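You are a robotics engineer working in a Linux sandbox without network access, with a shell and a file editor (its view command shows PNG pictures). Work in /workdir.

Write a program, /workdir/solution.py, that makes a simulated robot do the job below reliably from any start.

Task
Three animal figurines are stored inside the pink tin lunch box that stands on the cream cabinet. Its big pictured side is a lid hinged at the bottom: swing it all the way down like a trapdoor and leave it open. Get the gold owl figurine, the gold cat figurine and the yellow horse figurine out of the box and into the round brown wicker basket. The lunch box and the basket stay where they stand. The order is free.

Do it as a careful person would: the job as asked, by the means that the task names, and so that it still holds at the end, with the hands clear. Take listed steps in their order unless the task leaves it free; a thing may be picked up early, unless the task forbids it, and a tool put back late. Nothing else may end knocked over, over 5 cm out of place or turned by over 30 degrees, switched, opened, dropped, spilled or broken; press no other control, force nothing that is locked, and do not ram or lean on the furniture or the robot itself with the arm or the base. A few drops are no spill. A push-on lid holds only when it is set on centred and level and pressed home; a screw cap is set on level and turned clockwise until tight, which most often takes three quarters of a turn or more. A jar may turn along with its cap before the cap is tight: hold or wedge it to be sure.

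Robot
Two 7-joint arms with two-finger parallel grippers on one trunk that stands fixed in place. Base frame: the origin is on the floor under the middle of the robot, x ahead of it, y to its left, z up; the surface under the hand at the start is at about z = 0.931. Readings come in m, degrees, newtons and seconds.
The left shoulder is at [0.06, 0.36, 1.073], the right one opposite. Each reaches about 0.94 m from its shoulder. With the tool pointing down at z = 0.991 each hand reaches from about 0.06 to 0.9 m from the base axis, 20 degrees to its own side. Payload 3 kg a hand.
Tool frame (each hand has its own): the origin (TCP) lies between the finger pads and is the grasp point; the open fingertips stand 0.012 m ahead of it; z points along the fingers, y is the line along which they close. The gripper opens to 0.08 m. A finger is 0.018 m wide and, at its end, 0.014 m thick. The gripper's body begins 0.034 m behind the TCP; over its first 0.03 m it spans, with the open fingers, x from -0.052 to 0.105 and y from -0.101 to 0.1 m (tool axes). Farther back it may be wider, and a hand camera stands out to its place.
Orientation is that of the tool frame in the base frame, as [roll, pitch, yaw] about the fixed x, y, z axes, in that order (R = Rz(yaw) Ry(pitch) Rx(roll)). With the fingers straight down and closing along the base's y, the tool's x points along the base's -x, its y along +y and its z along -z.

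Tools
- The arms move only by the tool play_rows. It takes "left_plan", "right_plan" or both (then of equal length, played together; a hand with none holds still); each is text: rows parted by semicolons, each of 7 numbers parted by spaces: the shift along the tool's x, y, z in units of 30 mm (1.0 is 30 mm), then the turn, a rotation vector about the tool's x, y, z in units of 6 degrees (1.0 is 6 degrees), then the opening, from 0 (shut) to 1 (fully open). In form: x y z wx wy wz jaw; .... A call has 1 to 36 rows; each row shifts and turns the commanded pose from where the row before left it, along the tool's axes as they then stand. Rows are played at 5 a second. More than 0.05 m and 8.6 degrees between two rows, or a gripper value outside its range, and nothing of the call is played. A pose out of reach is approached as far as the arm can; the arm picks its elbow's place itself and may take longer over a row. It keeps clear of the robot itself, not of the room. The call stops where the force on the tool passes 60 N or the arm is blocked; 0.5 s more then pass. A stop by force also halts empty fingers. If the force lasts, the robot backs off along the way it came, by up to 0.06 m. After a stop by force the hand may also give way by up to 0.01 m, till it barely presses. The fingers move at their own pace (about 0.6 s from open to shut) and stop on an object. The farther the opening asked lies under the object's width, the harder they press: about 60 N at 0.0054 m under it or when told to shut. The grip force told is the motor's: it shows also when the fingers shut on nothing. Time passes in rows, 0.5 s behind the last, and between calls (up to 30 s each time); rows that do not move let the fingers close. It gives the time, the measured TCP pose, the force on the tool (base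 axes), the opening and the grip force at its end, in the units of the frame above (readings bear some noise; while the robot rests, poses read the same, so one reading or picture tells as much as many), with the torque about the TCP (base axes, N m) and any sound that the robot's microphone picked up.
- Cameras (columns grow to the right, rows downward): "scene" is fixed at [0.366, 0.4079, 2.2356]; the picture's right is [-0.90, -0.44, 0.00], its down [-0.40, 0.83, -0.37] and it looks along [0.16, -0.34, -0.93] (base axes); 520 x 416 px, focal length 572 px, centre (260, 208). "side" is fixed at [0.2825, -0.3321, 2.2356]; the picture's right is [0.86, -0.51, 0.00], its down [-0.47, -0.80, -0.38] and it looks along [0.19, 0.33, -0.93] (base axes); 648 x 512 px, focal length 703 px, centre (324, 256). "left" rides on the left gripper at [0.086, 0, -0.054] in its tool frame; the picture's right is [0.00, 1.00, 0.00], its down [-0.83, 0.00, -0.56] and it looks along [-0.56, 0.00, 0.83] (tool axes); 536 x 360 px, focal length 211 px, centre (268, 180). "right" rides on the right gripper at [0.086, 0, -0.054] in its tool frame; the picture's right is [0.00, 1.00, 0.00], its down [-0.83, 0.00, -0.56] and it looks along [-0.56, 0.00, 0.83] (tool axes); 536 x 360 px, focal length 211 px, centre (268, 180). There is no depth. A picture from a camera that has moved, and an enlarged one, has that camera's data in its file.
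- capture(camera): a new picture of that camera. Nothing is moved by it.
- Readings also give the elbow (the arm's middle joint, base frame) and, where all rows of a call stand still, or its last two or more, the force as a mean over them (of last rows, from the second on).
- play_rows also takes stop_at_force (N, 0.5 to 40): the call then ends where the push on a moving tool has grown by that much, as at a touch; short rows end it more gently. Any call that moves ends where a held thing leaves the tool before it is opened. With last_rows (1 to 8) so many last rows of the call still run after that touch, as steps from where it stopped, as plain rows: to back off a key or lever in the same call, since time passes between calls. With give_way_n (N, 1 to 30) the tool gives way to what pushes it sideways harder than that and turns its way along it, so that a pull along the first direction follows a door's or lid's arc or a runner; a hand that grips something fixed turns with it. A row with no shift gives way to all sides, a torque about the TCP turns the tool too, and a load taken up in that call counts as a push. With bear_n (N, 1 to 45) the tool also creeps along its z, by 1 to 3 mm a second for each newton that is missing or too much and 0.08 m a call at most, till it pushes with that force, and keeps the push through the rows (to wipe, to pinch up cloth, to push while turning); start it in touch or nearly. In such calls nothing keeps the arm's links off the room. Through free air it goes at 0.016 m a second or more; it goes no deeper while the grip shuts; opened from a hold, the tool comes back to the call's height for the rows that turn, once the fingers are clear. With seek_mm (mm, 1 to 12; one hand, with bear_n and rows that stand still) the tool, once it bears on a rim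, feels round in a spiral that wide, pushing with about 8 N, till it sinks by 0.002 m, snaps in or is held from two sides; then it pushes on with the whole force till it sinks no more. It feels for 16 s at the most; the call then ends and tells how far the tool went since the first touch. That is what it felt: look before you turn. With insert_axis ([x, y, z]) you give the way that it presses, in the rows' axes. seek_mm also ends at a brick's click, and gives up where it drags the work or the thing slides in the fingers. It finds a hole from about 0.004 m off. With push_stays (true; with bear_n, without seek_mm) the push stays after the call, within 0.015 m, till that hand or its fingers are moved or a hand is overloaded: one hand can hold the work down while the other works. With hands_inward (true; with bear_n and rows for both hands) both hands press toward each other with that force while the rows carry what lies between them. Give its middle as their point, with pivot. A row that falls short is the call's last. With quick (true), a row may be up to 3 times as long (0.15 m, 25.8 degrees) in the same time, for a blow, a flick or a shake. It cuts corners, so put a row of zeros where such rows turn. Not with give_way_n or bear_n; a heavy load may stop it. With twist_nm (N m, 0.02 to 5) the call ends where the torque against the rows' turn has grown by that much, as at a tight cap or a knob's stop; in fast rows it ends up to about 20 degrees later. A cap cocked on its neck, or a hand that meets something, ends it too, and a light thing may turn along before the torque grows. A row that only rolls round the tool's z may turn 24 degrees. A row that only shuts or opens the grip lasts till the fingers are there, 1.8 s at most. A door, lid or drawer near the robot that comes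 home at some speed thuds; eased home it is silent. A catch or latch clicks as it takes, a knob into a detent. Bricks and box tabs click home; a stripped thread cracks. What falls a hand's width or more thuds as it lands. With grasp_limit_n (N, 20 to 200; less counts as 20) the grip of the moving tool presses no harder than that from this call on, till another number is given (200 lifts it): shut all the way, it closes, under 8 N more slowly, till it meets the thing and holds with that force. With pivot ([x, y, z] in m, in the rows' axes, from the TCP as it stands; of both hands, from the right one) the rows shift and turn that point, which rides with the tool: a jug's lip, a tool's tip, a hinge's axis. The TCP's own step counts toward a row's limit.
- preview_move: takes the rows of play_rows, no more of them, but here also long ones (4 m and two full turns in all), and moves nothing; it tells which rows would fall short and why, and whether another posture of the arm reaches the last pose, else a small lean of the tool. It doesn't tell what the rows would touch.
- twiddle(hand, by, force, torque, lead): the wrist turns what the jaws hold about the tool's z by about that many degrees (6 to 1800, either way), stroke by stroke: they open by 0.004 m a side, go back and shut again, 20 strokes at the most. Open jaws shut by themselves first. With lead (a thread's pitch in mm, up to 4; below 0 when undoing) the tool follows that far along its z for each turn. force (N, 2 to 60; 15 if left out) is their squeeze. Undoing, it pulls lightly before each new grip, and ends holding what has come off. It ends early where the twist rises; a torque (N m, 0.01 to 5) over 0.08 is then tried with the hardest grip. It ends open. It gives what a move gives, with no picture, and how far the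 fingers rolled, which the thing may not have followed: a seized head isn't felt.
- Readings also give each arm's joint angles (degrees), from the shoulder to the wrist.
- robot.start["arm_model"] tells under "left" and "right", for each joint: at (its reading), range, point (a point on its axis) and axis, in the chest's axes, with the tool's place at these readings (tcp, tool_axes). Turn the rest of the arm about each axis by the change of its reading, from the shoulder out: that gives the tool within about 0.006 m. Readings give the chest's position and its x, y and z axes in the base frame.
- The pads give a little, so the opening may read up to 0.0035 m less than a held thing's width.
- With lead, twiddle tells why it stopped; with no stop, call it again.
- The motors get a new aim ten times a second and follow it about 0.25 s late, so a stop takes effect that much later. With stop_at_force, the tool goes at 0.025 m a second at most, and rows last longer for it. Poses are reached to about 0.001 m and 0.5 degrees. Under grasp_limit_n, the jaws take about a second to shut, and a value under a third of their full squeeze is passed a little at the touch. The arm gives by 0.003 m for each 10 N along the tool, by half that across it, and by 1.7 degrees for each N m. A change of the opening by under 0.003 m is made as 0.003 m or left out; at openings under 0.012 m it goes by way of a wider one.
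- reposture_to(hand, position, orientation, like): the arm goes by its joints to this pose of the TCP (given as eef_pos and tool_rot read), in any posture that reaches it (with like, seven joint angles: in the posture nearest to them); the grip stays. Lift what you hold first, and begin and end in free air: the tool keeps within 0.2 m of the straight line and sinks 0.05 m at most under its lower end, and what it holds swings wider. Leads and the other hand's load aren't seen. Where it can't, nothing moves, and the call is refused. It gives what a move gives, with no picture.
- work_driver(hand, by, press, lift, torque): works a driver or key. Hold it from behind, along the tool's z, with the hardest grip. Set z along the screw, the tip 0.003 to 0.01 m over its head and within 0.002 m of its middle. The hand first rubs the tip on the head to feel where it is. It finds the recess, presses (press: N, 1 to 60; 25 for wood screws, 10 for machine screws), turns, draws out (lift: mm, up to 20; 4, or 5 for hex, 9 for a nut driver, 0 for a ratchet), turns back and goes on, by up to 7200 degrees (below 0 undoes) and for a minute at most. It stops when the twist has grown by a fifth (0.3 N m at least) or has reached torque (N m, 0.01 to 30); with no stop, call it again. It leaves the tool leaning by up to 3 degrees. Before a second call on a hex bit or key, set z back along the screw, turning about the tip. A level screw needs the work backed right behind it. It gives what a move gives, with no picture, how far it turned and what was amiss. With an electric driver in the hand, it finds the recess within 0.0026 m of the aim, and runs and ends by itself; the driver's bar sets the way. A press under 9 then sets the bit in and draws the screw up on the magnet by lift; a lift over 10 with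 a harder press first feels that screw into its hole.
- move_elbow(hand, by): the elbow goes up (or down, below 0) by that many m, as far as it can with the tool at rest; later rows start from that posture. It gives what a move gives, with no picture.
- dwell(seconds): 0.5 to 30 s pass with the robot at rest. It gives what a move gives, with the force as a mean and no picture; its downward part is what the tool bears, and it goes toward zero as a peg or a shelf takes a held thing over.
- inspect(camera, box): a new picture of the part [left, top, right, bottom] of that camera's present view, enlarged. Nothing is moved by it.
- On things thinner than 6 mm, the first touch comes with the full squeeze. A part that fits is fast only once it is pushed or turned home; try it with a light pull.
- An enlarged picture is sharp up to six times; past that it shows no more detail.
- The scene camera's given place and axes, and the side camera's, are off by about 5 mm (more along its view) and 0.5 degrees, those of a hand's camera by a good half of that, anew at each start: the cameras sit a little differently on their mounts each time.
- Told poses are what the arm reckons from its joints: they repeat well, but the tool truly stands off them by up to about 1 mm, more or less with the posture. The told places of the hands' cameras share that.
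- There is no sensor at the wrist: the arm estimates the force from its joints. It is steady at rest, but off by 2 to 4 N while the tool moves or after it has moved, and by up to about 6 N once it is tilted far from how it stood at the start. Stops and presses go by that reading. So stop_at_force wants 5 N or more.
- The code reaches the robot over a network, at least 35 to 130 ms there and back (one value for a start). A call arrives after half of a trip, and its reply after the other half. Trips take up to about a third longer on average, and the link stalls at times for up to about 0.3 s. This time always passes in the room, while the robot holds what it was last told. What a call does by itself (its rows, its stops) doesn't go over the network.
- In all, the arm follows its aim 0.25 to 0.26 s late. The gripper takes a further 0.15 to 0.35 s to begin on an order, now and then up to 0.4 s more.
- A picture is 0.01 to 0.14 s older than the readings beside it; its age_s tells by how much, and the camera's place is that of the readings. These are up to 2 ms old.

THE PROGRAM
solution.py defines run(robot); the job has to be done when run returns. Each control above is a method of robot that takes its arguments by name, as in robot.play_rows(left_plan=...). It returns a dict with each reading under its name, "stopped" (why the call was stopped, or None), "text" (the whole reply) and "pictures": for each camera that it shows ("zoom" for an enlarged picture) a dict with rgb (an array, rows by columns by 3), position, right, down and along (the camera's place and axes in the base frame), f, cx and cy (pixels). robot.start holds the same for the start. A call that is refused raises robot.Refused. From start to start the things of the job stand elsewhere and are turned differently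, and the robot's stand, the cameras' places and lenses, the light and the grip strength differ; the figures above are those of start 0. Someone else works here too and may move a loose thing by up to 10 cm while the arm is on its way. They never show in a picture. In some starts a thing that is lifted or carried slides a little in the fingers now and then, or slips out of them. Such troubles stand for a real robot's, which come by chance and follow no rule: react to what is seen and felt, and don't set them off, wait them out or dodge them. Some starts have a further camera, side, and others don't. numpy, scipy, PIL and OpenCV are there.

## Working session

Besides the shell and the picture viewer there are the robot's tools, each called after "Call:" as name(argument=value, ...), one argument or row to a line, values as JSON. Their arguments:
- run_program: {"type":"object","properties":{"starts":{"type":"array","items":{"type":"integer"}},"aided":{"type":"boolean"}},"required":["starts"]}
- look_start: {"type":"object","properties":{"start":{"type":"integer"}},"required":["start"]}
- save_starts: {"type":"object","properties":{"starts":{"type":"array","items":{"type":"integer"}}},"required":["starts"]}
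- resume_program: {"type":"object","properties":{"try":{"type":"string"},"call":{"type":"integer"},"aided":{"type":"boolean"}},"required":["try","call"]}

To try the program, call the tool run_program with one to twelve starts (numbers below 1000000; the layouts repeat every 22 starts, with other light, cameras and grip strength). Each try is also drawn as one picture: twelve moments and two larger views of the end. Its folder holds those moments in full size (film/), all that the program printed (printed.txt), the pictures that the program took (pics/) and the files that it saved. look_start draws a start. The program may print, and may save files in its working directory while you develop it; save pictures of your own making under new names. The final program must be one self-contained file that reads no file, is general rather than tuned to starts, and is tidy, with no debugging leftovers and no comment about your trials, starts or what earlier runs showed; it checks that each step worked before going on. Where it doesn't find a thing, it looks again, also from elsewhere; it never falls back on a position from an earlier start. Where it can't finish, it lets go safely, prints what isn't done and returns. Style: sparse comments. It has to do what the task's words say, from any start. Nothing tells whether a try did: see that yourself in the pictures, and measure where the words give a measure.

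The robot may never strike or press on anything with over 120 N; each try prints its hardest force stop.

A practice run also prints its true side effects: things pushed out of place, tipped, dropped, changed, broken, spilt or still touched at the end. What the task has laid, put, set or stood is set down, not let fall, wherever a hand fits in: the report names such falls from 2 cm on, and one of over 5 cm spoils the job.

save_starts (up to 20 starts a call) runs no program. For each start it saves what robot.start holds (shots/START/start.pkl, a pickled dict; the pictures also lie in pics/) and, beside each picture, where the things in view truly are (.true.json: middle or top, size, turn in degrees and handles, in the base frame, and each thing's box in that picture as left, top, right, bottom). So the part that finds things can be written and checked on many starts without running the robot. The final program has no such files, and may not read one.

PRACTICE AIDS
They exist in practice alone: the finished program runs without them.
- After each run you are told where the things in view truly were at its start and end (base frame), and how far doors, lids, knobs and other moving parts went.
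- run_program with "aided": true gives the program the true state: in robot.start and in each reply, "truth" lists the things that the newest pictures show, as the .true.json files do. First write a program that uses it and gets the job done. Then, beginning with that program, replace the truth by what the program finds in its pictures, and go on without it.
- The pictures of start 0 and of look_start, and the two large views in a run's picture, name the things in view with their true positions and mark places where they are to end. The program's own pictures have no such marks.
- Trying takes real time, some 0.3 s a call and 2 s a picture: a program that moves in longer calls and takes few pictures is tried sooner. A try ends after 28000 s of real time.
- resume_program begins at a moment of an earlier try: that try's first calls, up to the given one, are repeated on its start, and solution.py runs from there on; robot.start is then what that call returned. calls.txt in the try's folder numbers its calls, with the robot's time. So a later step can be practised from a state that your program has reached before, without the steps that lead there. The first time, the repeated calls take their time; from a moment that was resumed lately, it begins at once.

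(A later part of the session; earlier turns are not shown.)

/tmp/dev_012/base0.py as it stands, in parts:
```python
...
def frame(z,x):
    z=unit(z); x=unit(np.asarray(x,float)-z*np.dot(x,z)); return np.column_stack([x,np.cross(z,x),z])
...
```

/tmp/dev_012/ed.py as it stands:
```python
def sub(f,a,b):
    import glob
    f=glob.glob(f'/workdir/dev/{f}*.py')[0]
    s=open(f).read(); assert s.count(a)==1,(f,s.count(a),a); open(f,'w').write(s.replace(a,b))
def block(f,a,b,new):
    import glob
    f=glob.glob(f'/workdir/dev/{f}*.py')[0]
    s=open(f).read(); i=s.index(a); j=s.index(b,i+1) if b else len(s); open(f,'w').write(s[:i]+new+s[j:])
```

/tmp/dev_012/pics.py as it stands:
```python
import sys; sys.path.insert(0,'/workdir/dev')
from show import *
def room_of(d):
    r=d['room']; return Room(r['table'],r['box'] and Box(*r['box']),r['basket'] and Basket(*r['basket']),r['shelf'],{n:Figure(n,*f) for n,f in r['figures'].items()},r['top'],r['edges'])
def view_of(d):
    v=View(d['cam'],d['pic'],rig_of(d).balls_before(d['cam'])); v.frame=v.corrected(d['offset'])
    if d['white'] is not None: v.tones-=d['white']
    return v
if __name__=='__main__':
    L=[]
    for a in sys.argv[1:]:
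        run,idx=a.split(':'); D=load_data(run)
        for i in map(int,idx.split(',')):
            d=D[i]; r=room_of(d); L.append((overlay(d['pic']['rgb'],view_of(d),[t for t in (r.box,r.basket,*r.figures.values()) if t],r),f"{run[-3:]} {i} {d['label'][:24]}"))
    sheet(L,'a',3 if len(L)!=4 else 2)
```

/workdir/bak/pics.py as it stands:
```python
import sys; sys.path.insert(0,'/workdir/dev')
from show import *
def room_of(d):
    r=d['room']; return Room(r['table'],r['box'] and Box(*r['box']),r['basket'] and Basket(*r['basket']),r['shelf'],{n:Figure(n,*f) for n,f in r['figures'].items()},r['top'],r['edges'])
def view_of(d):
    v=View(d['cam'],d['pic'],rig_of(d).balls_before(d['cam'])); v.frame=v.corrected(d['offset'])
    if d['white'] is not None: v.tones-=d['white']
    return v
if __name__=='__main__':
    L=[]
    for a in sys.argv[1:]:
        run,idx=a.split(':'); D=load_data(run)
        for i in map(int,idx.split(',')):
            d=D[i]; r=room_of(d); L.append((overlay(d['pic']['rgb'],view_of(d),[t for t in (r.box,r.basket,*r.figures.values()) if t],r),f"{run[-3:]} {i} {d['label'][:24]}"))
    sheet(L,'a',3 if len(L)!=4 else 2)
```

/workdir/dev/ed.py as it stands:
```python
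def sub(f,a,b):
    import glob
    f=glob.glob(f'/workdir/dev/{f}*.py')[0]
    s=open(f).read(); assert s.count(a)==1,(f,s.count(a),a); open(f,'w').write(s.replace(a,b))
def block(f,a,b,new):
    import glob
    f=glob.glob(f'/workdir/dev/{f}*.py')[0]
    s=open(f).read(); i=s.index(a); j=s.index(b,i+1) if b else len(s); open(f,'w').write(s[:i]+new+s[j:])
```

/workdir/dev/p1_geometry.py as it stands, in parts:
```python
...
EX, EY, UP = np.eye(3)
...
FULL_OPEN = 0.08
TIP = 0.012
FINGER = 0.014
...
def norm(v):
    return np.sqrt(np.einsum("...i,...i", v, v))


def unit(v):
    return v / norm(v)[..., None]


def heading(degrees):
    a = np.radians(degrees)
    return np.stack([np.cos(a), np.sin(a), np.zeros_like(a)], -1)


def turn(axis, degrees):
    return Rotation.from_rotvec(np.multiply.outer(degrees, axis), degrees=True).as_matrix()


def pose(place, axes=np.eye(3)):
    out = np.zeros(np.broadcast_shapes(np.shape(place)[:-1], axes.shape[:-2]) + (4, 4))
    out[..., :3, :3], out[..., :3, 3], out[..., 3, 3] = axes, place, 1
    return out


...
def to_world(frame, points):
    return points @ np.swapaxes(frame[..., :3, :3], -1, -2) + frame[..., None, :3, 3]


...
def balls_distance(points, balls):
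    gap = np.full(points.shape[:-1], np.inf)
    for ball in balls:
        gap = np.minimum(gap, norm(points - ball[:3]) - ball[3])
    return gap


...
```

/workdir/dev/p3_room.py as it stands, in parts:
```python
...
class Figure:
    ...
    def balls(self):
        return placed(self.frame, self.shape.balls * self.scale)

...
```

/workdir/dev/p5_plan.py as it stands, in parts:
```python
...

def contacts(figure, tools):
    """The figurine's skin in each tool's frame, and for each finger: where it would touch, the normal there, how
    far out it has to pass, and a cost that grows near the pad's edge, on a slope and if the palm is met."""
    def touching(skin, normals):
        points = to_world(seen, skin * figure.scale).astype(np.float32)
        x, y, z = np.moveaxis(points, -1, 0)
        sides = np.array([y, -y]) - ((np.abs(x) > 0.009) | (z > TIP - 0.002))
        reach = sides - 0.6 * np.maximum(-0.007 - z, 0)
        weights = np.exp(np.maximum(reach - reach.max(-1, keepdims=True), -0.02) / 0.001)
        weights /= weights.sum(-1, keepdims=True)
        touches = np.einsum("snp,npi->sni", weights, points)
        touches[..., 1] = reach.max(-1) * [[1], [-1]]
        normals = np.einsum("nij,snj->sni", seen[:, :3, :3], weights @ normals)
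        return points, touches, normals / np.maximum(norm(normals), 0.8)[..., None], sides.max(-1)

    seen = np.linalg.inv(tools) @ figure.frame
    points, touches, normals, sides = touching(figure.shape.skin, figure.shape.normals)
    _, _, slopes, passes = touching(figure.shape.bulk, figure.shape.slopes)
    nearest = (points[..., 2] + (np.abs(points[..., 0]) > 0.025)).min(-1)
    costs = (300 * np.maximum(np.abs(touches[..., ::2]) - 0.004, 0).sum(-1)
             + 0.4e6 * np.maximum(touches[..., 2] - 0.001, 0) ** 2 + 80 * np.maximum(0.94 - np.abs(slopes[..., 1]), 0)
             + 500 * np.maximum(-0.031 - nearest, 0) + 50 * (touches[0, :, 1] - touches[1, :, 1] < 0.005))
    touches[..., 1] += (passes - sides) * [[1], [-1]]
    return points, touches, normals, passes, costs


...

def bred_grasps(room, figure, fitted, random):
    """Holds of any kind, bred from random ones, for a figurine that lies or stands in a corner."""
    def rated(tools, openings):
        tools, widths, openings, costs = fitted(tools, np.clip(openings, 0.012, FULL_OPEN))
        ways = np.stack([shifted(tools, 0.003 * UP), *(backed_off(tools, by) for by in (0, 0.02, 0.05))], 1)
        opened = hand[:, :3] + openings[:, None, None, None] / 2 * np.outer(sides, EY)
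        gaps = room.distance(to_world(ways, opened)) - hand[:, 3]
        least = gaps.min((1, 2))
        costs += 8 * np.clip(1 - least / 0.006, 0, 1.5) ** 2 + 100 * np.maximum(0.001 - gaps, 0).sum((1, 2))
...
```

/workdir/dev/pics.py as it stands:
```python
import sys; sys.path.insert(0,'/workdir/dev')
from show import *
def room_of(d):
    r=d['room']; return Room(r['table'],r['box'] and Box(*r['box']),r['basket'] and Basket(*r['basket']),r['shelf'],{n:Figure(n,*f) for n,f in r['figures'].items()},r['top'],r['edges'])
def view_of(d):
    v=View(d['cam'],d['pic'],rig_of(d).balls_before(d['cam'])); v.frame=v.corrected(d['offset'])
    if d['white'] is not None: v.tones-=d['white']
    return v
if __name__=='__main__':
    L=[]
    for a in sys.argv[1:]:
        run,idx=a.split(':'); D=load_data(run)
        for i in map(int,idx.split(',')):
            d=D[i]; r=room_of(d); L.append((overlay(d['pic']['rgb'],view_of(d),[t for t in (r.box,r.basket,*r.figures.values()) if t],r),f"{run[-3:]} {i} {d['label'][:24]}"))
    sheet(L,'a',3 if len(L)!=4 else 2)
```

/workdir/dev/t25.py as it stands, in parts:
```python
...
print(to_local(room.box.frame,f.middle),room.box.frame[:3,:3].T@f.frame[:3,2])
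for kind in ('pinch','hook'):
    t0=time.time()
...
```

```bash
cd /workdir && cat > /tmp/e.py <<'E'
import sys; sys.path.insert(0,'/workdir/dev')
from ed import *
block('p5','def contacts','def bred_grasps','''def contacts(seen, skin, normals):
    """The skin as seen from each tool, and for each finger: where it would touch, the normal there, and how far out
    it has to pass."""
    points = to_world(seen, skin).astype(np.float32)
    x, y, z = np.moveaxis(points, -1, 0)
    sides = np.array([y, -y]) - ((np.abs(x) > 0.009) | (z > TIP - 0.002))
    reach = sides - 0.6 * np.maximum(-0.007 - z, 0)
    weights = np.exp(np.maximum(reach - reach.max(-1, keepdims=True), -0.02) / 0.001)
    weights /= weights.sum(-1, keepdims=True)
    touches = np.einsum("snp,npi->sni", weights, points)
    touches[..., 1] = reach.max(-1) * [[1], [-1]]
    normals = np.einsum("nij,snj->sni", seen[:, :3, :3], weights @ normals)
    return points, touches, normals / np.maximum(norm(normals), 0.8)[..., None], sides.max(-1)


def pinch(figure, depth, tools, _openings):
    """Centres the tools on what lies between their fingers. A grip costs more near the pads' edges, on slopes, if
    the figurine meets the palm, and if it can't hang down by the given depth."""
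    shape, seen = figure.shape, np.linalg.inv(tools) @ figure.frame
    points, touches, normals, sides = contacts(seen, shape.skin * figure.scale, shape.normals)
    _, _, slopes, passes = contacts(seen, shape.bulk * figure.scale, shape.slopes)
    x, _, z = np.moveaxis(points, -1, 0)
    line, ends = unit(touches[0] - touches[1] + 0.002 * EY), touches[..., 1] + (passes - sides) * [[1], [-1]]
    middle, widths = ends.mean(0), ends[0] - ends[1]
    openings = 2 * (passes - [middle, -middle]).max(0) + 0.008
    edgy = 300 * excess(np.abs(touches[..., ::2]), 0.004).sum(-1) + 0.4e6 * excess(touches[..., 2], 0.001) ** 2
    costs = ((edgy + 80 * excess(0.94, np.abs(slopes[..., 1]))).sum(0) + 50 * (widths < 0.005)
             + 12 * (3 - line[:, 1] - ((normals[0] - normals[1]) * line).sum(-1))
             + 25 * norm((figure.middle - tools[:, :3, 3])[:, :2]) + 1000 * excess(openings, FULL_OPEN)
             + 1000 * excess(-0.031, (z + (np.abs(x) > 0.025)).min(-1))
             + 150 * excess(depth, (0.85 * z + 0.5 * np.abs(x)).max(-1)))
    return tools @ pose(np.outer(middle, EY)), widths, np.clip(openings, 0, FULL_OPEN), costs


def hook(figure, box, tools, openings):
    """Sets the finger that is nearer to the figurine behind it, as squarely and as deep as can be."""
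    inward = box.frame[:3, 0] @ tools[:, :3, :3] * (1, 1, 0)
    way, side = unit(inward), np.sign(((figure.middle - tools[:, :3, 3]) * tools[:, :3, 1]).sum(-1))
    fingers = tools @ pose(np.outer(side * (openings + FINGER) / 2, EY),
                           turn(UP, np.degrees(np.arctan2(-way[:, 0], way[:, 1]))))
    x, y, z = np.moveaxis(to_world(np.linalg.inv(fingers) @ figure.frame, figure.shape.bulk * figure.scale), -1, 0)
    passes = (y - ((np.abs(x) > 0.011) | (z > TIP))).max(-1) + 0.003
    tips = (fingers @ pose(np.outer(passes, EY) + TIP * UP))[:, :3, 3]
    bite = -balls_distance(np.linspace(tips, tips - 0.03 * box.frame[:3, 0], 8), figure.balls()).min(0)
    costs = 14 * (1 - norm(inward)) + 700 * excess(0.012, bite) + 60 * np.abs((figure.middle - tips) @ box.frame[:3, 1])
    return tools @ pose(way * (passes + np.abs(way) @ (0.009, FINGER / 2, 0))[:, None]), 0 * bite, openings, costs


''')
sub('p1','''def heading''','''def excess(a, b):
    return np.maximum(a - b, 0)


def heading''')
E
python /tmp/e.py; cd dev; export OMP_NUM_THREADS=1; sed -i "s/for kind in ('pinch','hook')/for kind in os.environ.get('K','pinch hook').split()/" t25.py; export K=hook; (python t25.py 023_start102:116:cat "[112,114]" >/tmp/a.txt 2>&1 & (python t25.py 023_start102:100:cat; python t25.py 019_start93:68:cat)  >/tmp/b.txt 2>&1; wait); cat /tmp/a.txt /tmp/b.txt
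```

```text
0.8808502472132776
[0.02   0.046  0.0166] [-0.0539  0.9796 -0.1938]
hook 216 4.7s
   tilt 37 xz-0.6 yaw  -9 roll 12 h0.032 [0.041 0.003 0.027] w 0.0000 o 0.0782 c 6.3
   tilt 43 xz-0.6 yaw  -7 roll 20 h0.044 [0.036 0.009 0.039] w -0.0000 o 0.0553 c 12.1
   tilt 50 xz-0.7 yaw  22 roll 12 h0.071 [0.02  0.039 0.066] w 0.0000 o 0.0525 c 13.5
   tilt 41 xz-0.6 yaw  10 roll-17 h0.063 [0.013 0.033 0.058] w -0.0000 o 0.0132 c 14.1
   tilt 59 xz-0.7 yaw  15 roll 27 h0.077 [0.023 0.034 0.072] w -0.0000 o 0.0494 c 14.5
   tilt 57 xz-0.8 yaw  16 roll 22 h0.072 [0.03  0.03  0.067] w 0.0000 o 0.0394 c 14.7
 R left tilt 37 xz-0.6 yaw  -9 roll 12 h0.032 [0.041 0.003 0.027] o 0.0782 c 8.4 slope 37
 R left tilt 37 xz-0.6 yaw -12 roll 12 h0.033 [0.039 0.003 0.028] o 0.0800 c 8.5 slope 36
 R left tilt 38 xz-0.6 yaw -12 roll 14 h0.035 [0.037 0.002 0.03 ] o 0.0792 c 8.6 slope 38
 R right tilt 37 xz-0.6 yaw  -9 roll 12 h0.032 [0.041 0.003 0.027] o 0.0782 c 9.1 slope 37
 R right tilt 37 xz-0.6 yaw -12 roll 12 h0.033 [0.039 0.003 0.028] o 0.0800 c 9.2 slope 36
 R right tilt 38 xz-0.6 yaw -12 roll 14 h0.035 [0.037 0.002 0.03 ] o 0.0792 c 9.3 slope 38
[0.0382 0.0089 0.017 ] [ 0.7992  0.5677 -0.1975]
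hook 228 5.0s
   tilt 43 xz-0.7 yaw  16 roll -8 h0.057 [0.028 0.029 0.052] w 0.0000 o 0.0529 c 10.7
   tilt 48 xz-0.7 yaw -14 roll -0 h0.063 [ 0.03  -0.022  0.058] w 0.0000 o 0.0347 c 11.4
   tilt 47 xz-0.6 yaw  15 roll-20 h0.053 [0.025 0.02  0.048] w 0.0000 o 0.0497 c 12.0
   tilt 44 xz-0.7 yaw  19 roll -8 h0.053 [0.036 0.021 0.048] w 0.0000 o 0.0412 c 12.5
   tilt 49 xz-0.8 yaw -17 roll -2 h0.062 [ 0.035 -0.028  0.057] w 0.0000 o 0.0355 c 12.8
   tilt 50 xz-0.6 yaw -14 roll 30 h0.050 [ 0.027 -0.028  0.045] w 0.0000 o 0.0405 c 13.2
 R left tilt 42 xz-0.7 yaw  22 roll -5 h0.061 [0.017 0.021 0.056] o 0.0614 c 11.0 slope 39
 R left tilt 46 xz-0.7 yaw -18 roll  6 h0.060 [ 0.029 -0.021  0.055] o 0.0338 c 11.0 slope 45
 R left tilt 42 xz-0.7 yaw  20 roll -2 h0.062 [0.018 0.021 0.057] o 0.0620 c 11.0 slope 40
 R left tilt 44 xz-0.7 yaw  17 roll -8 h0.057 [0.027 0.028 0.052] o 0.0518 c 11.1 slope 43
 R left tilt 43 xz-0.7 yaw  16 roll -8 h0.057 [0.028 0.029 0.052] o 0.0529 c 11.1 slope 42
 R left tilt 44 xz-0.7 yaw  14 roll -8 h0.057 [0.029 0.027 0.052] o 0.0499 c 11.1 slope 44
[ 0.0582 -0.0813  0.0352] [-0.0015  0.0011  1.    ]
hook 222 5.3s
   tilt 75 xz+1.0 yaw -47 roll -5 h0.092 [ 0.029 -0.1    0.087] w 0.0000 o 0.0800 c 10.4
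   tilt 79 xz+0.9 yaw -52 roll-23 h0.077 [ 0.028 -0.092  0.072] w 0.0000 o 0.0800 c 11.4
   tilt 77 xz+1.0 yaw -46 roll  7 h0.101 [ 0.026 -0.097  0.096] w 0.0000 o 0.0800 c 11.8
   tilt 75 xz+1.0 yaw -48 roll -6 h0.091 [ 0.024 -0.096  0.086] w 0.0000 o 0.0786 c 12.1
   tilt 85 xz+1.0 yaw -45 roll-16 h0.081 [ 0.033 -0.096  0.076] w 0.0000 o 0.0770 c 12.5
   tilt 73 xz+1.0 yaw -43 roll -6 h0.093 [ 0.022 -0.1    0.088] w 0.0000 o 0.0800 c 12.8
 R right tilt 78 xz+0.9 yaw -50 roll-19 h0.080 [ 0.029 -0.096  0.075] o 0.0796 c 10.7 slope 43
 R right tilt 75 xz+1.0 yaw -47 roll -5 h0.092 [ 0.029 -0.1    0.087] o 0.0800 c 10.7 slope 43
 R right tilt 77 xz+1.0 yaw -47 roll -4 h0.092 [ 0.029 -0.099  0.087] o 0.0786 c 10.8 slope 42
 R right tilt 75 xz+1.0 yaw -47 roll -5 h0.092 [ 0.029 -0.099  0.087] o 0.0800 c 11.0 slope 43
 R right tilt 73 xz+1.0 yaw -41 roll  4 h0.101 [ 0.033 -0.102  0.096] o 0.0799 c 11.1 slope 45
 R right tilt 75 xz+1.0 yaw -40 roll  4 h0.100 [ 0.033 -0.103  0.095] o 0.0800 c 11.1 slope 46
```

```bash
cd /workdir && wc -l dev/p[0-9]*.py && cat dev/p5_plan.py
```

```text
   154 dev/p1_geometry.py
   137 dev/p2_arm.py
   312 dev/p3_room.py
   209 dev/p4_rig.py
   436 dev/p5_plan.py
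   414 dev/p6_sight.py
   240 dev/p7_watch.py
   221 dev/p8_job.py
  2123 total
# ---------------------------------------------------------------- planning the lid and the transfers

LIFTS = (0.026, 0.018, 0.01)
EASY, RISKY = 7, 13  # costs of a transfer


def lid_stroke(box, lean, aside, flip):
    """Tool poses and openings: into the gap behind the lid, then down with the lid resting on the near finger."""
    hinge = box.frame[:3, 3] + aside * box.frame[:3, 1]
    length = box.LID * box.scale

    def tool(tip, tilt):
        return aim(tip + TIP * box.up_lid(tilt), -box.up_lid(tilt), flip * box.frame[:3, 1])

    lid_edge = hinge + length * box.up_lid(box.angle) + 0.002 * box.up_lid(box.angle - 90)
    box_edge = hinge + box.scale * box.frame[:3, :3] @ (box.FRONT, 0, box.TOP)
    inward = box.up_lid(lean - 90)
    play = min(((box_edge - lid_edge) @ inward - FINGER) / 2, 0.008)
    opening = 0.022
    middle = lid_edge + (play - opening / 2) * inward
    poses = [tool(middle + back * box.up_lid(lean), lean) for back in (0.05, 0.008, -0.013)]
    openings = [opening] * 3
    # Half way down the hand stands still and the opening fingers lower the lid; this keeps the palm off the top.
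    first, halfway, opened, last = np.clip(box.angle + np.array([8, 8, 18, 18]), (0, 35, 45, 82.5), 82.5)
    stages = [(first, lean, opening, 0.016), (halfway, 40, opening, 0.016), (opened, 40, FULL_OPEN, 0.016),
              (opened, 40, FULL_OPEN, 0.016), (last, 35, FULL_OPEN, 0.012)]
    for before, after, count in zip(stages, stages[1:], (10, 10, 3, 14)):
        for angle, tilt, opening, depth in np.linspace(before, after, count):
            edge = hinge + length * box.up_lid(angle) - 0.002 * box.up_lid(angle - 90)
            poses.append(tool(edge - depth * box.up_lid(tilt) + opening / 2 * box.up_lid(tilt - 90), tilt))
            openings.append(opening)
    return poses, openings


def plan_lid(rig, room):
    """The lean, place and flip for the lid's stroke, the hand for it and the posture to begin in."""
    options = list(product((10, 18, 25), (0.04, -0.04, 0.075, -0.075), (1, -1)))
    paths = np.array([lid_stroke(room.box, *option)[0] for option in options])[:, [0, 2, 5, 9, 12, 22, 30, 35, 39]]
    bare = replace(room, with_lid=False)
    gaps = bare.clearance(paths[:, :-2], PALM).min(1)
    costs = 0.04 * np.array(options)[:, 0] + 5 * np.maximum(1 - gaps / 0.015, 0) ** 2
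    index, hand, posture = rig.choose(bare, paths, costs)
    return options[index], hand, posture


@dataclass
class Transfer:
    """One pick and place, as poses of the tool."""
    hand: str
    posture: np.ndarray
    ready: np.ndarray
    grasp: np.ndarray
    width: float
    opening: float
    cost: float
    lifted_posture: np.ndarray
    way: list = None
    goal: np.ndarray = None
    fall: float = 0.0
    basket: Basket = None  # where the basket stood when a goal in it was chosen


def cost_of(transfer):
    return transfer.cost if transfer else np.inf


def backed_off(tools, by=0.06):
    return shifted(tools, -by * tools[..., :3, 2])


def stand_offs(room, tools):
    """For each grasp, the nearest pose behind it at which the open hand is in free air."""
    ladder = np.stack([shifted(backed_off(tools, 0.06 + by), by / 3 * UP) for by in (0, 0.02, 0.04, 0.06, 0.09)], 1)
    return ladder[range(len(tools)), np.minimum(room.clearance(ladder, HAND_OUTLINE), 0.02).argmax(1)]


def grasp_poses(figure, from_above):
    """Tool poses that grip the upright figurine, each with the width there and a cost."""
    axes = figure.frame[:3, :3]
    for grip in figure.shape.grips:
        point = figure.frame[:3, 3] + figure.scale * axes @ grip.point
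        if from_above:
            step, leans, shorts = 15.0, range(-30, 31, 10), (0.0, 0.004)
        else:
            step, leans, shorts = 7.5, (*range(-85, -39, 5), *range(40, 86, 5)), (-0.002, 0.001)
        closings = [axes @ heading(grip.bearing + by) for by in np.arange(-90, 90, step) if abs(by) <= grip.leeway]
        for closing, sign, lean, short in product(closings, (1, -1), leans, shorts):
            y = sign * closing
            z = turn(y, lean) @ unit(y * y[2] - UP)
            yield aim(point - short * z, z, np.cross(y, z)), grip.width * figure.scale, grip.cost + 150 * short


def plain_grasps(room, figure, from_above):
    """Grasps of an upright figurine at which the hand fits in, as arrays: tool poses, widths, openings and costs."""
    tools, widths, costs = map(np.array, zip(*grasp_poses(figure, from_above)))
    others = room.without(figure.name)
    ways = np.stack([backed_off(tools, by) for by in (0, 0.015, 0.035, 0.06)], 1)
    palm = np.minimum(room.clearance(ways, PALM).min(1),
                      (room.shelf_distance(to_world(ways, PALM[:, :3])) - PALM[:, 3]).min((1, 2)) / 2.5)
    openings, best = np.zeros(len(tools)), np.full(len(tools), -1.0)
    for width, play in product(set(widths), (0.002, 0.003, 0.004, 0.006, 0.010)):
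        some = np.flatnonzero((widths == width) & (palm > 0.002))
        fingers = others.clearance(ways[some, :3], finger_balls(width + 2 * play)).min(1, initial=1)
        better = np.minimum(fingers, play) > best[some]
        best[some[better]], openings[some[better]] = np.minimum(fingers, play)[better], width + 2 * play
    costs = costs + 4 * np.maximum(1 - palm / 0.012, 0) ** 2 + 4 * np.maximum(1 - best / 0.007, 0) ** 2
    keep = [i for i in np.argsort(costs) if best[i] > 0]
    return tools[keep], widths[keep], openings[keep], costs[keep]


def contacts(seen, skin, normals):
    """The skin as seen from each tool, and for each finger: where it would touch, the normal there, and how far out
    it has to pass."""
    points = to_world(seen, skin).astype(np.float32)
    x, y, z = np.moveaxis(points, -1, 0)
    sides = np.array([y, -y]) - ((np.abs(x) > 0.009) | (z > TIP - 0.002))
    reach = sides - 0.6 * np.maximum(-0.007 - z, 0)
    weights = np.exp(np.maximum(reach - reach.max(-1, keepdims=True), -0.02) / 0.001)
    weights /= weights.sum(-1, keepdims=True)
    touches = np.einsum("snp,npi->sni", weights, points)
    touches[..., 1] = reach.max(-1) * [[1], [-1]]
    normals = np.einsum("nij,snj->sni", seen[:, :3, :3], weights @ normals)
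    return points, touches, normals / np.maximum(norm(normals), 0.8)[..., None], sides.max(-1)


def pinch(figure, depth, tools, _openings):
    """Centres the tools on what lies between their fingers. A grip costs more near the pads' edges, on slopes, if
    the figurine meets the palm, and if it can't hang down by the given depth."""
    shape, seen = figure.shape, np.linalg.inv(tools) @ figure.frame
    points, touches, normals, sides = contacts(seen, shape.skin * figure.scale, shape.normals)
    _, _, slopes, passes = contacts(seen, shape.bulk * figure.scale, shape.slopes)
    x, _, z = np.moveaxis(points, -1, 0)
    line, ends = unit(touches[0] - touches[1] + 0.002 * EY), touches[..., 1] + (passes - sides) * [[1], [-1]]
    middle, widths = ends.mean(0), ends[0] - ends[1]
    openings = 2 * (passes - [middle, -middle]).max(0) + 0.008
    edgy = 300 * excess(np.abs(touches[..., ::2]), 0.004).sum(-1) + 0.4e6 * excess(touches[..., 2], 0.001) ** 2
    costs = ((edgy + 80 * excess(0.94, np.abs(slopes[..., 1]))).sum(0) + 50 * (widths < 0.005)
             + 12 * (3 - line[:, 1] - ((normals[0] - normals[1]) * line).sum(-1))
             + 25 * norm((figure.middle - tools[:, :3, 3])[:, :2]) + 1000 * excess(openings, FULL_OPEN)
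             + 1000 * excess(-0.031, (z + (np.abs(x) > 0.025)).min(-1))
             + 150 * excess(depth, (0.85 * z + 0.5 * np.abs(x)).max(-1)))
    return tools @ pose(np.outer(middle, EY)), widths, np.clip(openings, 0, FULL_OPEN), costs


def hook(figure, box, tools, openings):
    """Sets the finger that is nearer to the figurine behind it, as squarely and as deep as can be."""
    inward = box.frame[:3, 0] @ tools[:, :3, :3] * (1, 1, 0)
    way, side = unit(inward), np.sign(((figure.middle - tools[:, :3, 3]) * tools[:, :3, 1]).sum(-1))
    fingers = tools @ pose(np.outer(side * (openings + FINGER) / 2, EY),
                           turn(UP, np.degrees(np.arctan2(-way[:, 0], way[:, 1]))))
    x, y, z = np.moveaxis(to_world(np.linalg.inv(fingers) @ figure.frame, figure.shape.bulk * figure.scale), -1, 0)
    passes = (y - ((np.abs(x) > 0.011) | (z > TIP))).max(-1) + 0.003
    tips = (fingers @ pose(np.outer(passes, EY) + TIP * UP))[:, :3, 3]
    bite = -balls_distance(np.linspace(tips, tips - 0.03 * box.frame[:3, 0], 8), figure.balls()).min(0)
    costs = 14 * (1 - norm(inward)) + 700 * excess(0.012, bite) + 60 * np.abs((figure.middle - tips) @ box.frame[:3, 1])
    return tools @ pose(way * (passes + np.abs(way) @ (0.009, FINGER / 2, 0))[:, None]), 0 * bite, openings, costs


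def bred_grasps(room, figure, fitted, random):
    """Holds of any kind, bred from random ones, for a figurine that lies or stands in a corner."""
    def rated(tools, openings):
        tools, widths, openings, costs = fitted(tools, np.clip(openings, 0.012, FULL_OPEN))
        ways = np.stack([shifted(tools, 0.003 * UP), *(backed_off(tools, by) for by in (0, 0.02, 0.05))], 1)
        opened = hand[:, :3] + openings[:, None, None, None] / 2 * np.outer(sides, EY)
        gaps = room.distance(to_world(ways, opened)) - hand[:, 3]
        least = gaps.min((1, 2))
        costs += 8 * np.clip(1 - least / 0.006, 0, 1.5) ** 2 + 100 * np.maximum(0.001 - gaps, 0).sum((1, 2))
        return [tools, widths, openings, costs, least]

    def elite(columns, count):
        order = np.argsort(columns[3])
        kinds = np.round(columns[0][order, :3] * (2, 0, 14, 50))
        return [column[order[np.sort(np.unique(kinds, axis=0, return_index=True)[1])[:count]]] for column in columns]

    count, hand = 3000, np.vstack([PALM, finger_balls(0), grown(WRIST, 0.012)])
    sides = np.sign(hand[:, 1]) * (np.arange(len(hand)) >= len(PALM))
    yaws = random.uniform(-1, 1, count) * (70 if room.box.holds(figure) else 180)
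    axes = (room.box.frame[:3, :3] @ turn(UP, yaws) @ turn(EY, random.uniform(90, 180, count))
            @ turn(UP, random.normal(0, 15, count) + random.choice((0, 180), count)))
    places = to_world(figure.frame, random.choice(figure.shape.skin * figure.scale, count))
    best = rated(pose(places, axes), random.uniform(0, FULL_OPEN, count))
    for count, step in zip(np.geomspace(600, 200, 30).astype(int), np.geomspace(1, 0.25, 30)):
        best = elite(best, count)
        parents = (len(best[0]) * random.random(450) ** 1.5).astype(int)
        noise = random.normal(0, step, (len(parents), 7))
        children = rated(best[0][parents] @ pose(0.003 * noise[:, :3], turn(noise[:, 3:6], 7)),
                         best[2][parents] + 0.006 * noise[:, 6])
        best = [np.concatenate(pair) for pair in zip(best, children)]
    best = elite(best, 300)
    keep = [i for i in np.argsort(best[3]) if best[4][i] > 0 and best[3][i] < 16]
    return [column[keep] for column in best[:4]]


def reachable_grasps(rig, room, grasps):
    """The best grasps for each hand and each lean of the tool."""
    tools, widths, openings, costs = (column[:300] for column in grasps)
    if not len(tools):
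        return []
    paths = np.stack([stand_offs(room, tools), backed_off(tools), tools, shifted(tools, 0.015 * UP)], 1)
    kinds = np.round(np.column_stack([tools[:, 2, 0] * 10, tools[:, 2, 3] * 500]))
    found = []
    for hand in HANDS:
        first, last, cost = rig.best_postures(room, hand, paths)
        cost, taken = cost + costs, []
        for i in np.argsort(cost)[:np.isfinite(cost).sum()]:
            if taken.count(tuple(kinds[i])) < 2:
                taken.append(tuple(kinds[i]))
                found.append(Transfer(hand, first[i], paths[i, 0], tools[i], widths[i], openings[i], cost[i], last[i]))
    return sorted(found, key=cost_of)


def in_hand(figure, tool):
    return placed(np.linalg.inv(tool), figure.balls())


def resting(tools, load, level):
    """The tool poses raised or lowered so that the load just touches the level."""
    lowest = (to_world(tools, load[:, :3])[..., 2] - load[:, 3]).min(-1)
    return shifted(tools, np.multiply.outer(level - lowest, UP))


def basket_spots(room, figure, anywhere):
    """Places on the basket's floor, with costs: near the wall and close up, to leave room for the rest."""
    basket = room.basket
    ring = (basket.TAPER * basket.radius - basket.WALL - 0.03) * heading(np.arange(0, 360, 20.0))
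    spots = basket.foot + np.vstack([ring, 1.17 * ring, 0.5 * ring[::2], np.zeros(3)])
    costs = np.repeat((0, 0.5, 1.5, 2), (18, 18, 9, 1))
    inside = [other.balls() for other in room.without(figure.name).figures.values() if basket.holds(other)]
    if inside:
        gap = balls_distance(spots * (1, 1, 0), np.vstack(inside) * (1, 1, 0, 1)) - figure.shape.foot_radius
        costs += 150 * np.maximum(0.008 - gap, 0) + 100 * np.maximum(gap - 0.01, 0) * (len(inside) == 1)
    keep = np.flatnonzero(costs < costs.min() + (3 if anywhere else 0.45))
    keep = keep[::1 + len(keep) // (20 if anywhere else 8)]
    return spots[keep], costs[keep]


def basket_goals(rig, room, figure, transfer, spots, spot_costs):
    """Ways to end the transfer in the basket, with the figurine as low and as upright as the hand allows."""
    basket, others = room.basket, room.without(figure.name)
    load = in_hand(figure, transfer.grasp)
    hand = np.vstack([grown(PALM, 0.003), grown(finger_balls(transfer.width + 0.012), 0.001), load])
    grasp, middle = transfer.grasp[:3, :3], to_local(transfer.grasp, figure.middle)
    axis = grasp.T @ figure.frame[:3, 2]
    plumb = aim(np.zeros(3), -UP, np.cross(UP, grasp[:, 1]))[:3, :3]
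    tilted = [grasp] if figure.upright else plumb @ turn(EY, np.array([-32, -16, 0, 16, 32]))
    options = list(product(tilted, range(-160, 161, 20), range(len(spots))))
    options = [options[i] for i in rig.random.permutation(len(options))[:400]]
    axes = turn(UP, [yaw for _, yaw, _ in options]) @ np.array([axes for axes, _, _ in options])
    tools = resting(pose(spots[[spot for _, _, spot in options]] - axes @ middle, axes), load,
                    basket.foot[2] + basket.FLOOR)
    costs = np.array([spot_costs[spot] + 0.004 * abs(yaw) for _, yaw, spot in options]) + 1 - axes[:, 2] @ axis
    found, waiting = [], np.flatnonzero(rig.arms[transfer.hand].within_reach(tools))
    outside = replace(others, basket=None, figures={}).clearance(tools[waiting], PALM, floors=False)
    costs[waiting] += 3 * np.maximum(1 - outside / 0.02, 0) ** 2
    waiting = waiting[outside > 0.005]
    for fall in (0, 0.003, 0.006, 0.009, 0.012, 0.016, 0.022, 0.03, 0.038):
        raised = shifted(tools[waiting], fall * UP)
        fits = Room(room.table, basket=basket).clearance(raised, hand, floors=False) > 0
        fits[fits] = others.clearance(raised[fits], hand, floors=False) > 0
        found += [replace(transfer, goal=goal, fall=fall, basket=basket, cost=transfer.cost + cost + 250 * fall)
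                  for goal, cost in zip(raised[fits], costs[waiting[fits]])]
        waiting = waiting[~fits]
        if len(found) > 30:
            break
    return found


def ways_to_basket(room, figure, transfer):
    """Corner points of the carry: straight across, round the box's corner, or over the box."""
    load = in_hand(figure, transfer.grasp)
    ends = np.array([transfer.grasp, transfer.goal])
    up, over = resting(ends, load, room.basket.foot[2] + room.basket.height + 0.03)
    start, end = to_local(room.box.frame, ends[:, :3, 3])
    corner = between(up, over, 2)[0]
    corner[:2, 3] = to_world(room.box.frame, np.array([(min(start[0], -0.13), end[1], 0)]))[0, :2]
    high = resting(ends, load, room.table + 0.235)
    return [([up, between(up, over, 2)[0], over], 0.0), ([up, corner, over], 0.3), ([*high, over], 1.5)]


def best_carry(rig, room, figure, transfers):
    """The cheapest of the transfers whose way is clear for load, hand and arm."""
    others, best = room.without(figure.name), None
    transfers = sorted(transfers, key=cost_of)
    for first in range(0, len(transfers), 90):
        if cost_of(best) < transfers[first].cost + 0.7:
            break
        for hand in HANDS:
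            batch, paths = [], []
            for transfer in transfers[first:first + 90]:
                if transfer.hand != hand:
                    continue
                corners = [transfer.grasp, *transfer.way, transfer.goal]
                path = np.array([step for a, b in zip(corners, corners[1:]) for step in between(a, b, 10)])
                load = in_hand(figure, transfer.grasp)
                palm, gaps = (others.clearance(path, balls, floors=False) for balls in (PALM, load))
                if palm.min() > min(palm[0] - 0.002, 0.001) and gaps.min() > min(gaps[0], 0) - 0.001:
                    tight = 4 * max(1 - np.minimum(palm, gaps)[-31:-10].min() / 0.028, 0) ** 2
                    batch.append(replace(transfer, cost=transfer.cost + tight))
                    paths.append(path[1::2])
            if batch:
                starts = np.array([transfer.lifted_posture for transfer in batch])
                costs = rig.track(others, hand, starts, np.array(paths))[2] + [transfer.cost for transfer in batch]
                if costs.min() < cost_of(best):
                    best = replace(batch[costs.argmin()], cost=costs.min())
    return best


def plan_to_basket(rig, room, figure, grasps, anywhere):
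    spots = basket_spots(room, figure, anywhere)
    goals = [goal for transfer in grasps for goal in basket_goals(rig, room, figure, transfer, *spots)]
    goals = sorted(goals, key=cost_of)[:300]
    return best_carry(rig, room, figure, [replace(goal, way=way, cost=goal.cost + cost)
                                          for goal in goals for way, cost in ways_to_basket(room, figure, goal)])


def plan_to_lid(rig, room, figure, grasps):
    """Draws the figurine out onto the open lid, where it can be gripped from above."""
    box, options = room.box, []
    side = np.sign(to_local(box.frame, room.basket.foot)[1])
    inward = to_local(box.frame, figure.balls()[:, :3])[:, 0].max()
    outward = -np.clip(inward + 0.027, 0, 0.13) * box.frame[:3, 0]
    # A foot that touches the lid's edge would take the box along, so it is swung inward before the lift.
    swing = turn(box.frame[:3, 1], -5 * (figure.upright and box.holds(figure) and inward < 0.055))
    spots = ((0.125, 0.045, 0), (0.125, 0, 0.3), (0.10, 0.045, 0.8), (0.125, -0.045, 1))
    for transfer, (out, aside, cost), yaw, lift in product(grasps[:16], spots, (0, -20, 20), LIFTS):
        spot = to_world(box.lid_frame(), box.scale * np.array([(0.002, side * aside, out)]))[0]
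        grasp, axes = transfer.grasp, turn(UP, yaw) @ transfer.grasp[:3, :3]
        goal = resting(pose(spot - axes @ to_local(grasp, figure.middle), axes), in_hand(figure, grasp), spot[2])
        swung = pose(grasp[:3, 3] + 0.003 * UP, swing @ grasp[:3, :3])
        way = [swung, shifted(swung, (lift - 0.003) * UP), shifted(grasp, max(lift, 0.016) * UP + outward),
               shifted(goal, 0.02 * UP)]
        options.append(replace(transfer, way=way, goal=goal, cost=transfer.cost + cost + 0.01 * abs(yaw) - 60 * lift))
    return best_carry(rig, room, figure, options)


def plan_forward(rig, room, figure, grasps):
    """Draws a figurine from the back of the box to its front, when the hand has no room to lift it."""
    balls = figure.balls()
    by = (to_local(room.box.frame, balls[:, :3])[:, 0] - balls[:, 3]).min() - 0.005
    options = []
    for transfer, aside in product(grasps[:16] if by > 0.006 else [], (0, -0.4, 0.4)):
        ends = [transfer.grasp, shifted(transfer.grasp, by * room.box.frame[:3, :3] @ (-1, aside, 0))]
        cost = 1 + 30 * abs(to_local(room.box.frame, ends[1][:3, 3])[1])
        options.append(replace(transfer, way=[shifted(end, 0.003 * UP) for end in ends], goal=ends[1],
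                               cost=transfer.cost + cost))
    return best_carry(rig, room, figure, options)


def plan_stage(rig, room, figure, grasps):
    grasps = reachable_grasps(rig, room, grasps)
    staged = plan_to_lid(rig, room, figure, grasps)
    if cost_of(staged) > RISKY and room.box.holds(figure):
        return min(staged, plan_forward(rig, room, figure, grasps), key=cost_of)
    return staged


def plan_transfer(rig, room, figure, bold):
    """Into the basket if the hand can get low enough there with it, else to a better place on the lid."""
    def pinches(depth):
        return bred_grasps(room.without(figure.name), figure, partial(pinch, figure, depth), rig.random)

    direct, staged, inside = None, None, room.box.holds(figure)
    if not inside:
        grasps = (reachable_grasps(rig, room, plain_grasps(room, figure, True)) if figure.upright else
                  reachable_grasps(rig, room, pinches(room.basket.height - 0.03))[:24])
        for anywhere in (False, True):
            direct = plan_to_basket(rig, room, figure, grasps, anywhere) or direct
            if direct and direct.fall < (0.017 if anywhere else 0.01):
                return direct
        if direct and (bold or norm(figure.middle - room.box.point(-0.12, 0, 0.03)) < 0.06):
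            return direct
    if figure.upright:
        staged = plan_stage(rig, room, figure, plain_grasps(room, figure, False))
    if cost_of(staged) > EASY:
        staged = min(staged, plan_stage(rig, room, figure, pinches(0)), key=cost_of)
    if inside and cost_of(staged) > EASY and not bold:
        raise Stuck(f"the {figure.name} is hard to get at")
    if inside and cost_of(staged) > RISKY:
        hooks = bred_grasps(room, figure, partial(hook, figure, room.box), rig.random)
        staged = plan_forward(rig, room, figure, reachable_grasps(rig, room, hooks)) or staged
    if not (staged or direct):
        raise Stuck(f"no way found to take the {figure.name}")
    return staged or direct


def plan_onward(rig, room, figure, transfer):
    """A new way into the basket for a figurine that is already held."""
    held = replace(transfer, grasp=rig.tool(transfer.hand), lifted_posture=rig.joints(transfer.hand))
    onward = plan_to_basket(rig, room, figure, [held], True)
    if not onward:
        raise Trouble("the basket can't be reached with this grip")
    return onward


def plan_retreat(room, tool, opening):
    """Two steps up or back, whichever leaves the hand more room."""
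    balls, ways = np.vstack([PALM, finger_balls(opening)]), []
    for first in (shifted(tool, 0.055 * UP), backed_off(tool, 0.055)):
        for second in (shifted(first, 0.04 * UP), backed_off(first, 0.04)):
            gaps = room.clearance(np.array(between(tool, first, 6) + between(first, second, 3)), balls)
            ways.append((np.minimum(gaps, 0.01).sum(), [first, second]))
    return max(ways, key=SCORE)[1]


def plan_views(rig, room, mount, target, radius, elevation):
    """A hand and two postures in which its camera sees the surroundings of the target from different sides."""
    cameras, costs = [], []
    bearings = np.arange(90, 270, 15) + rig.random.uniform(0, 15)
    distance = np.clip(2.3 * radius, 0.23, 0.34)
    for bearing, height, farther, roll in product(bearings, (25, 38, 52, 68), (0, 0.04), (0, 180)):
        away = room.box.frame[:3, :3] @ turn(UP, bearing) @ turn(EY, -height)
        camera = aim(target + (distance + farther) * away[:, 0], -away[:, 0], turn(away[:, 0], roll) @ -away[:, 1])
        cameras.append(camera @ pose(np.zeros(3), turn(EX, -8)))
        costs.append(0.02 * abs(height - elevation) + 0.005 * abs(bearing - 180) + 5 * farther)
    tools = np.array(cameras) @ np.linalg.inv(mount)
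    eyes = np.array(cameras)[:, :3, 3]
    keep = ((room.clearance(tools, HAND_OUTLINE) > 0.035)
            & (room.shelf_distance(np.linspace(eyes, target, 8)[:-1]).min(0) > 0.02))
    tools, eyes, costs = tools[keep], eyes[keep], np.array(costs)[keep]
    marks = np.vstack([target, target + 0.6 * radius * heading(np.arange(0, 360, 45.0))])
    shown = replace(room, figures={}).shows(np.repeat(eyes, len(marks), 0), np.tile(marks, (len(eyes), 1)))
    costs -= 4 * shown.reshape(-1, len(marks)).mean(1)
    apart = np.degrees(norm(unit(eyes - target)[:, None] - unit(eyes - target)))
    offers = [(np.inf, None, None)]
    for hand in HANDS if len(tools) else ():
        q, _, cost = rig.best_postures(room, hand, tools[:, None], 6)
        cost += costs + 0.5 * rig.parked(hand)
        pairs = cost[:, None] + cost + 0.15 * np.maximum(42 - apart, 0) + 0.004 * norm(q[:, None] - q)
        pair = q[list(np.unravel_index(pairs.argmin(), pairs.shape))]
        offers.append((pairs.min(), hand, pair[np.argsort(norm(pair - rig.joints(hand)))]))
    cost, hand, postures = min(offers, key=SCORE)
    if not np.isfinite(cost):
        raise Stuck("no clear place to look from")
    return hand, postures
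```

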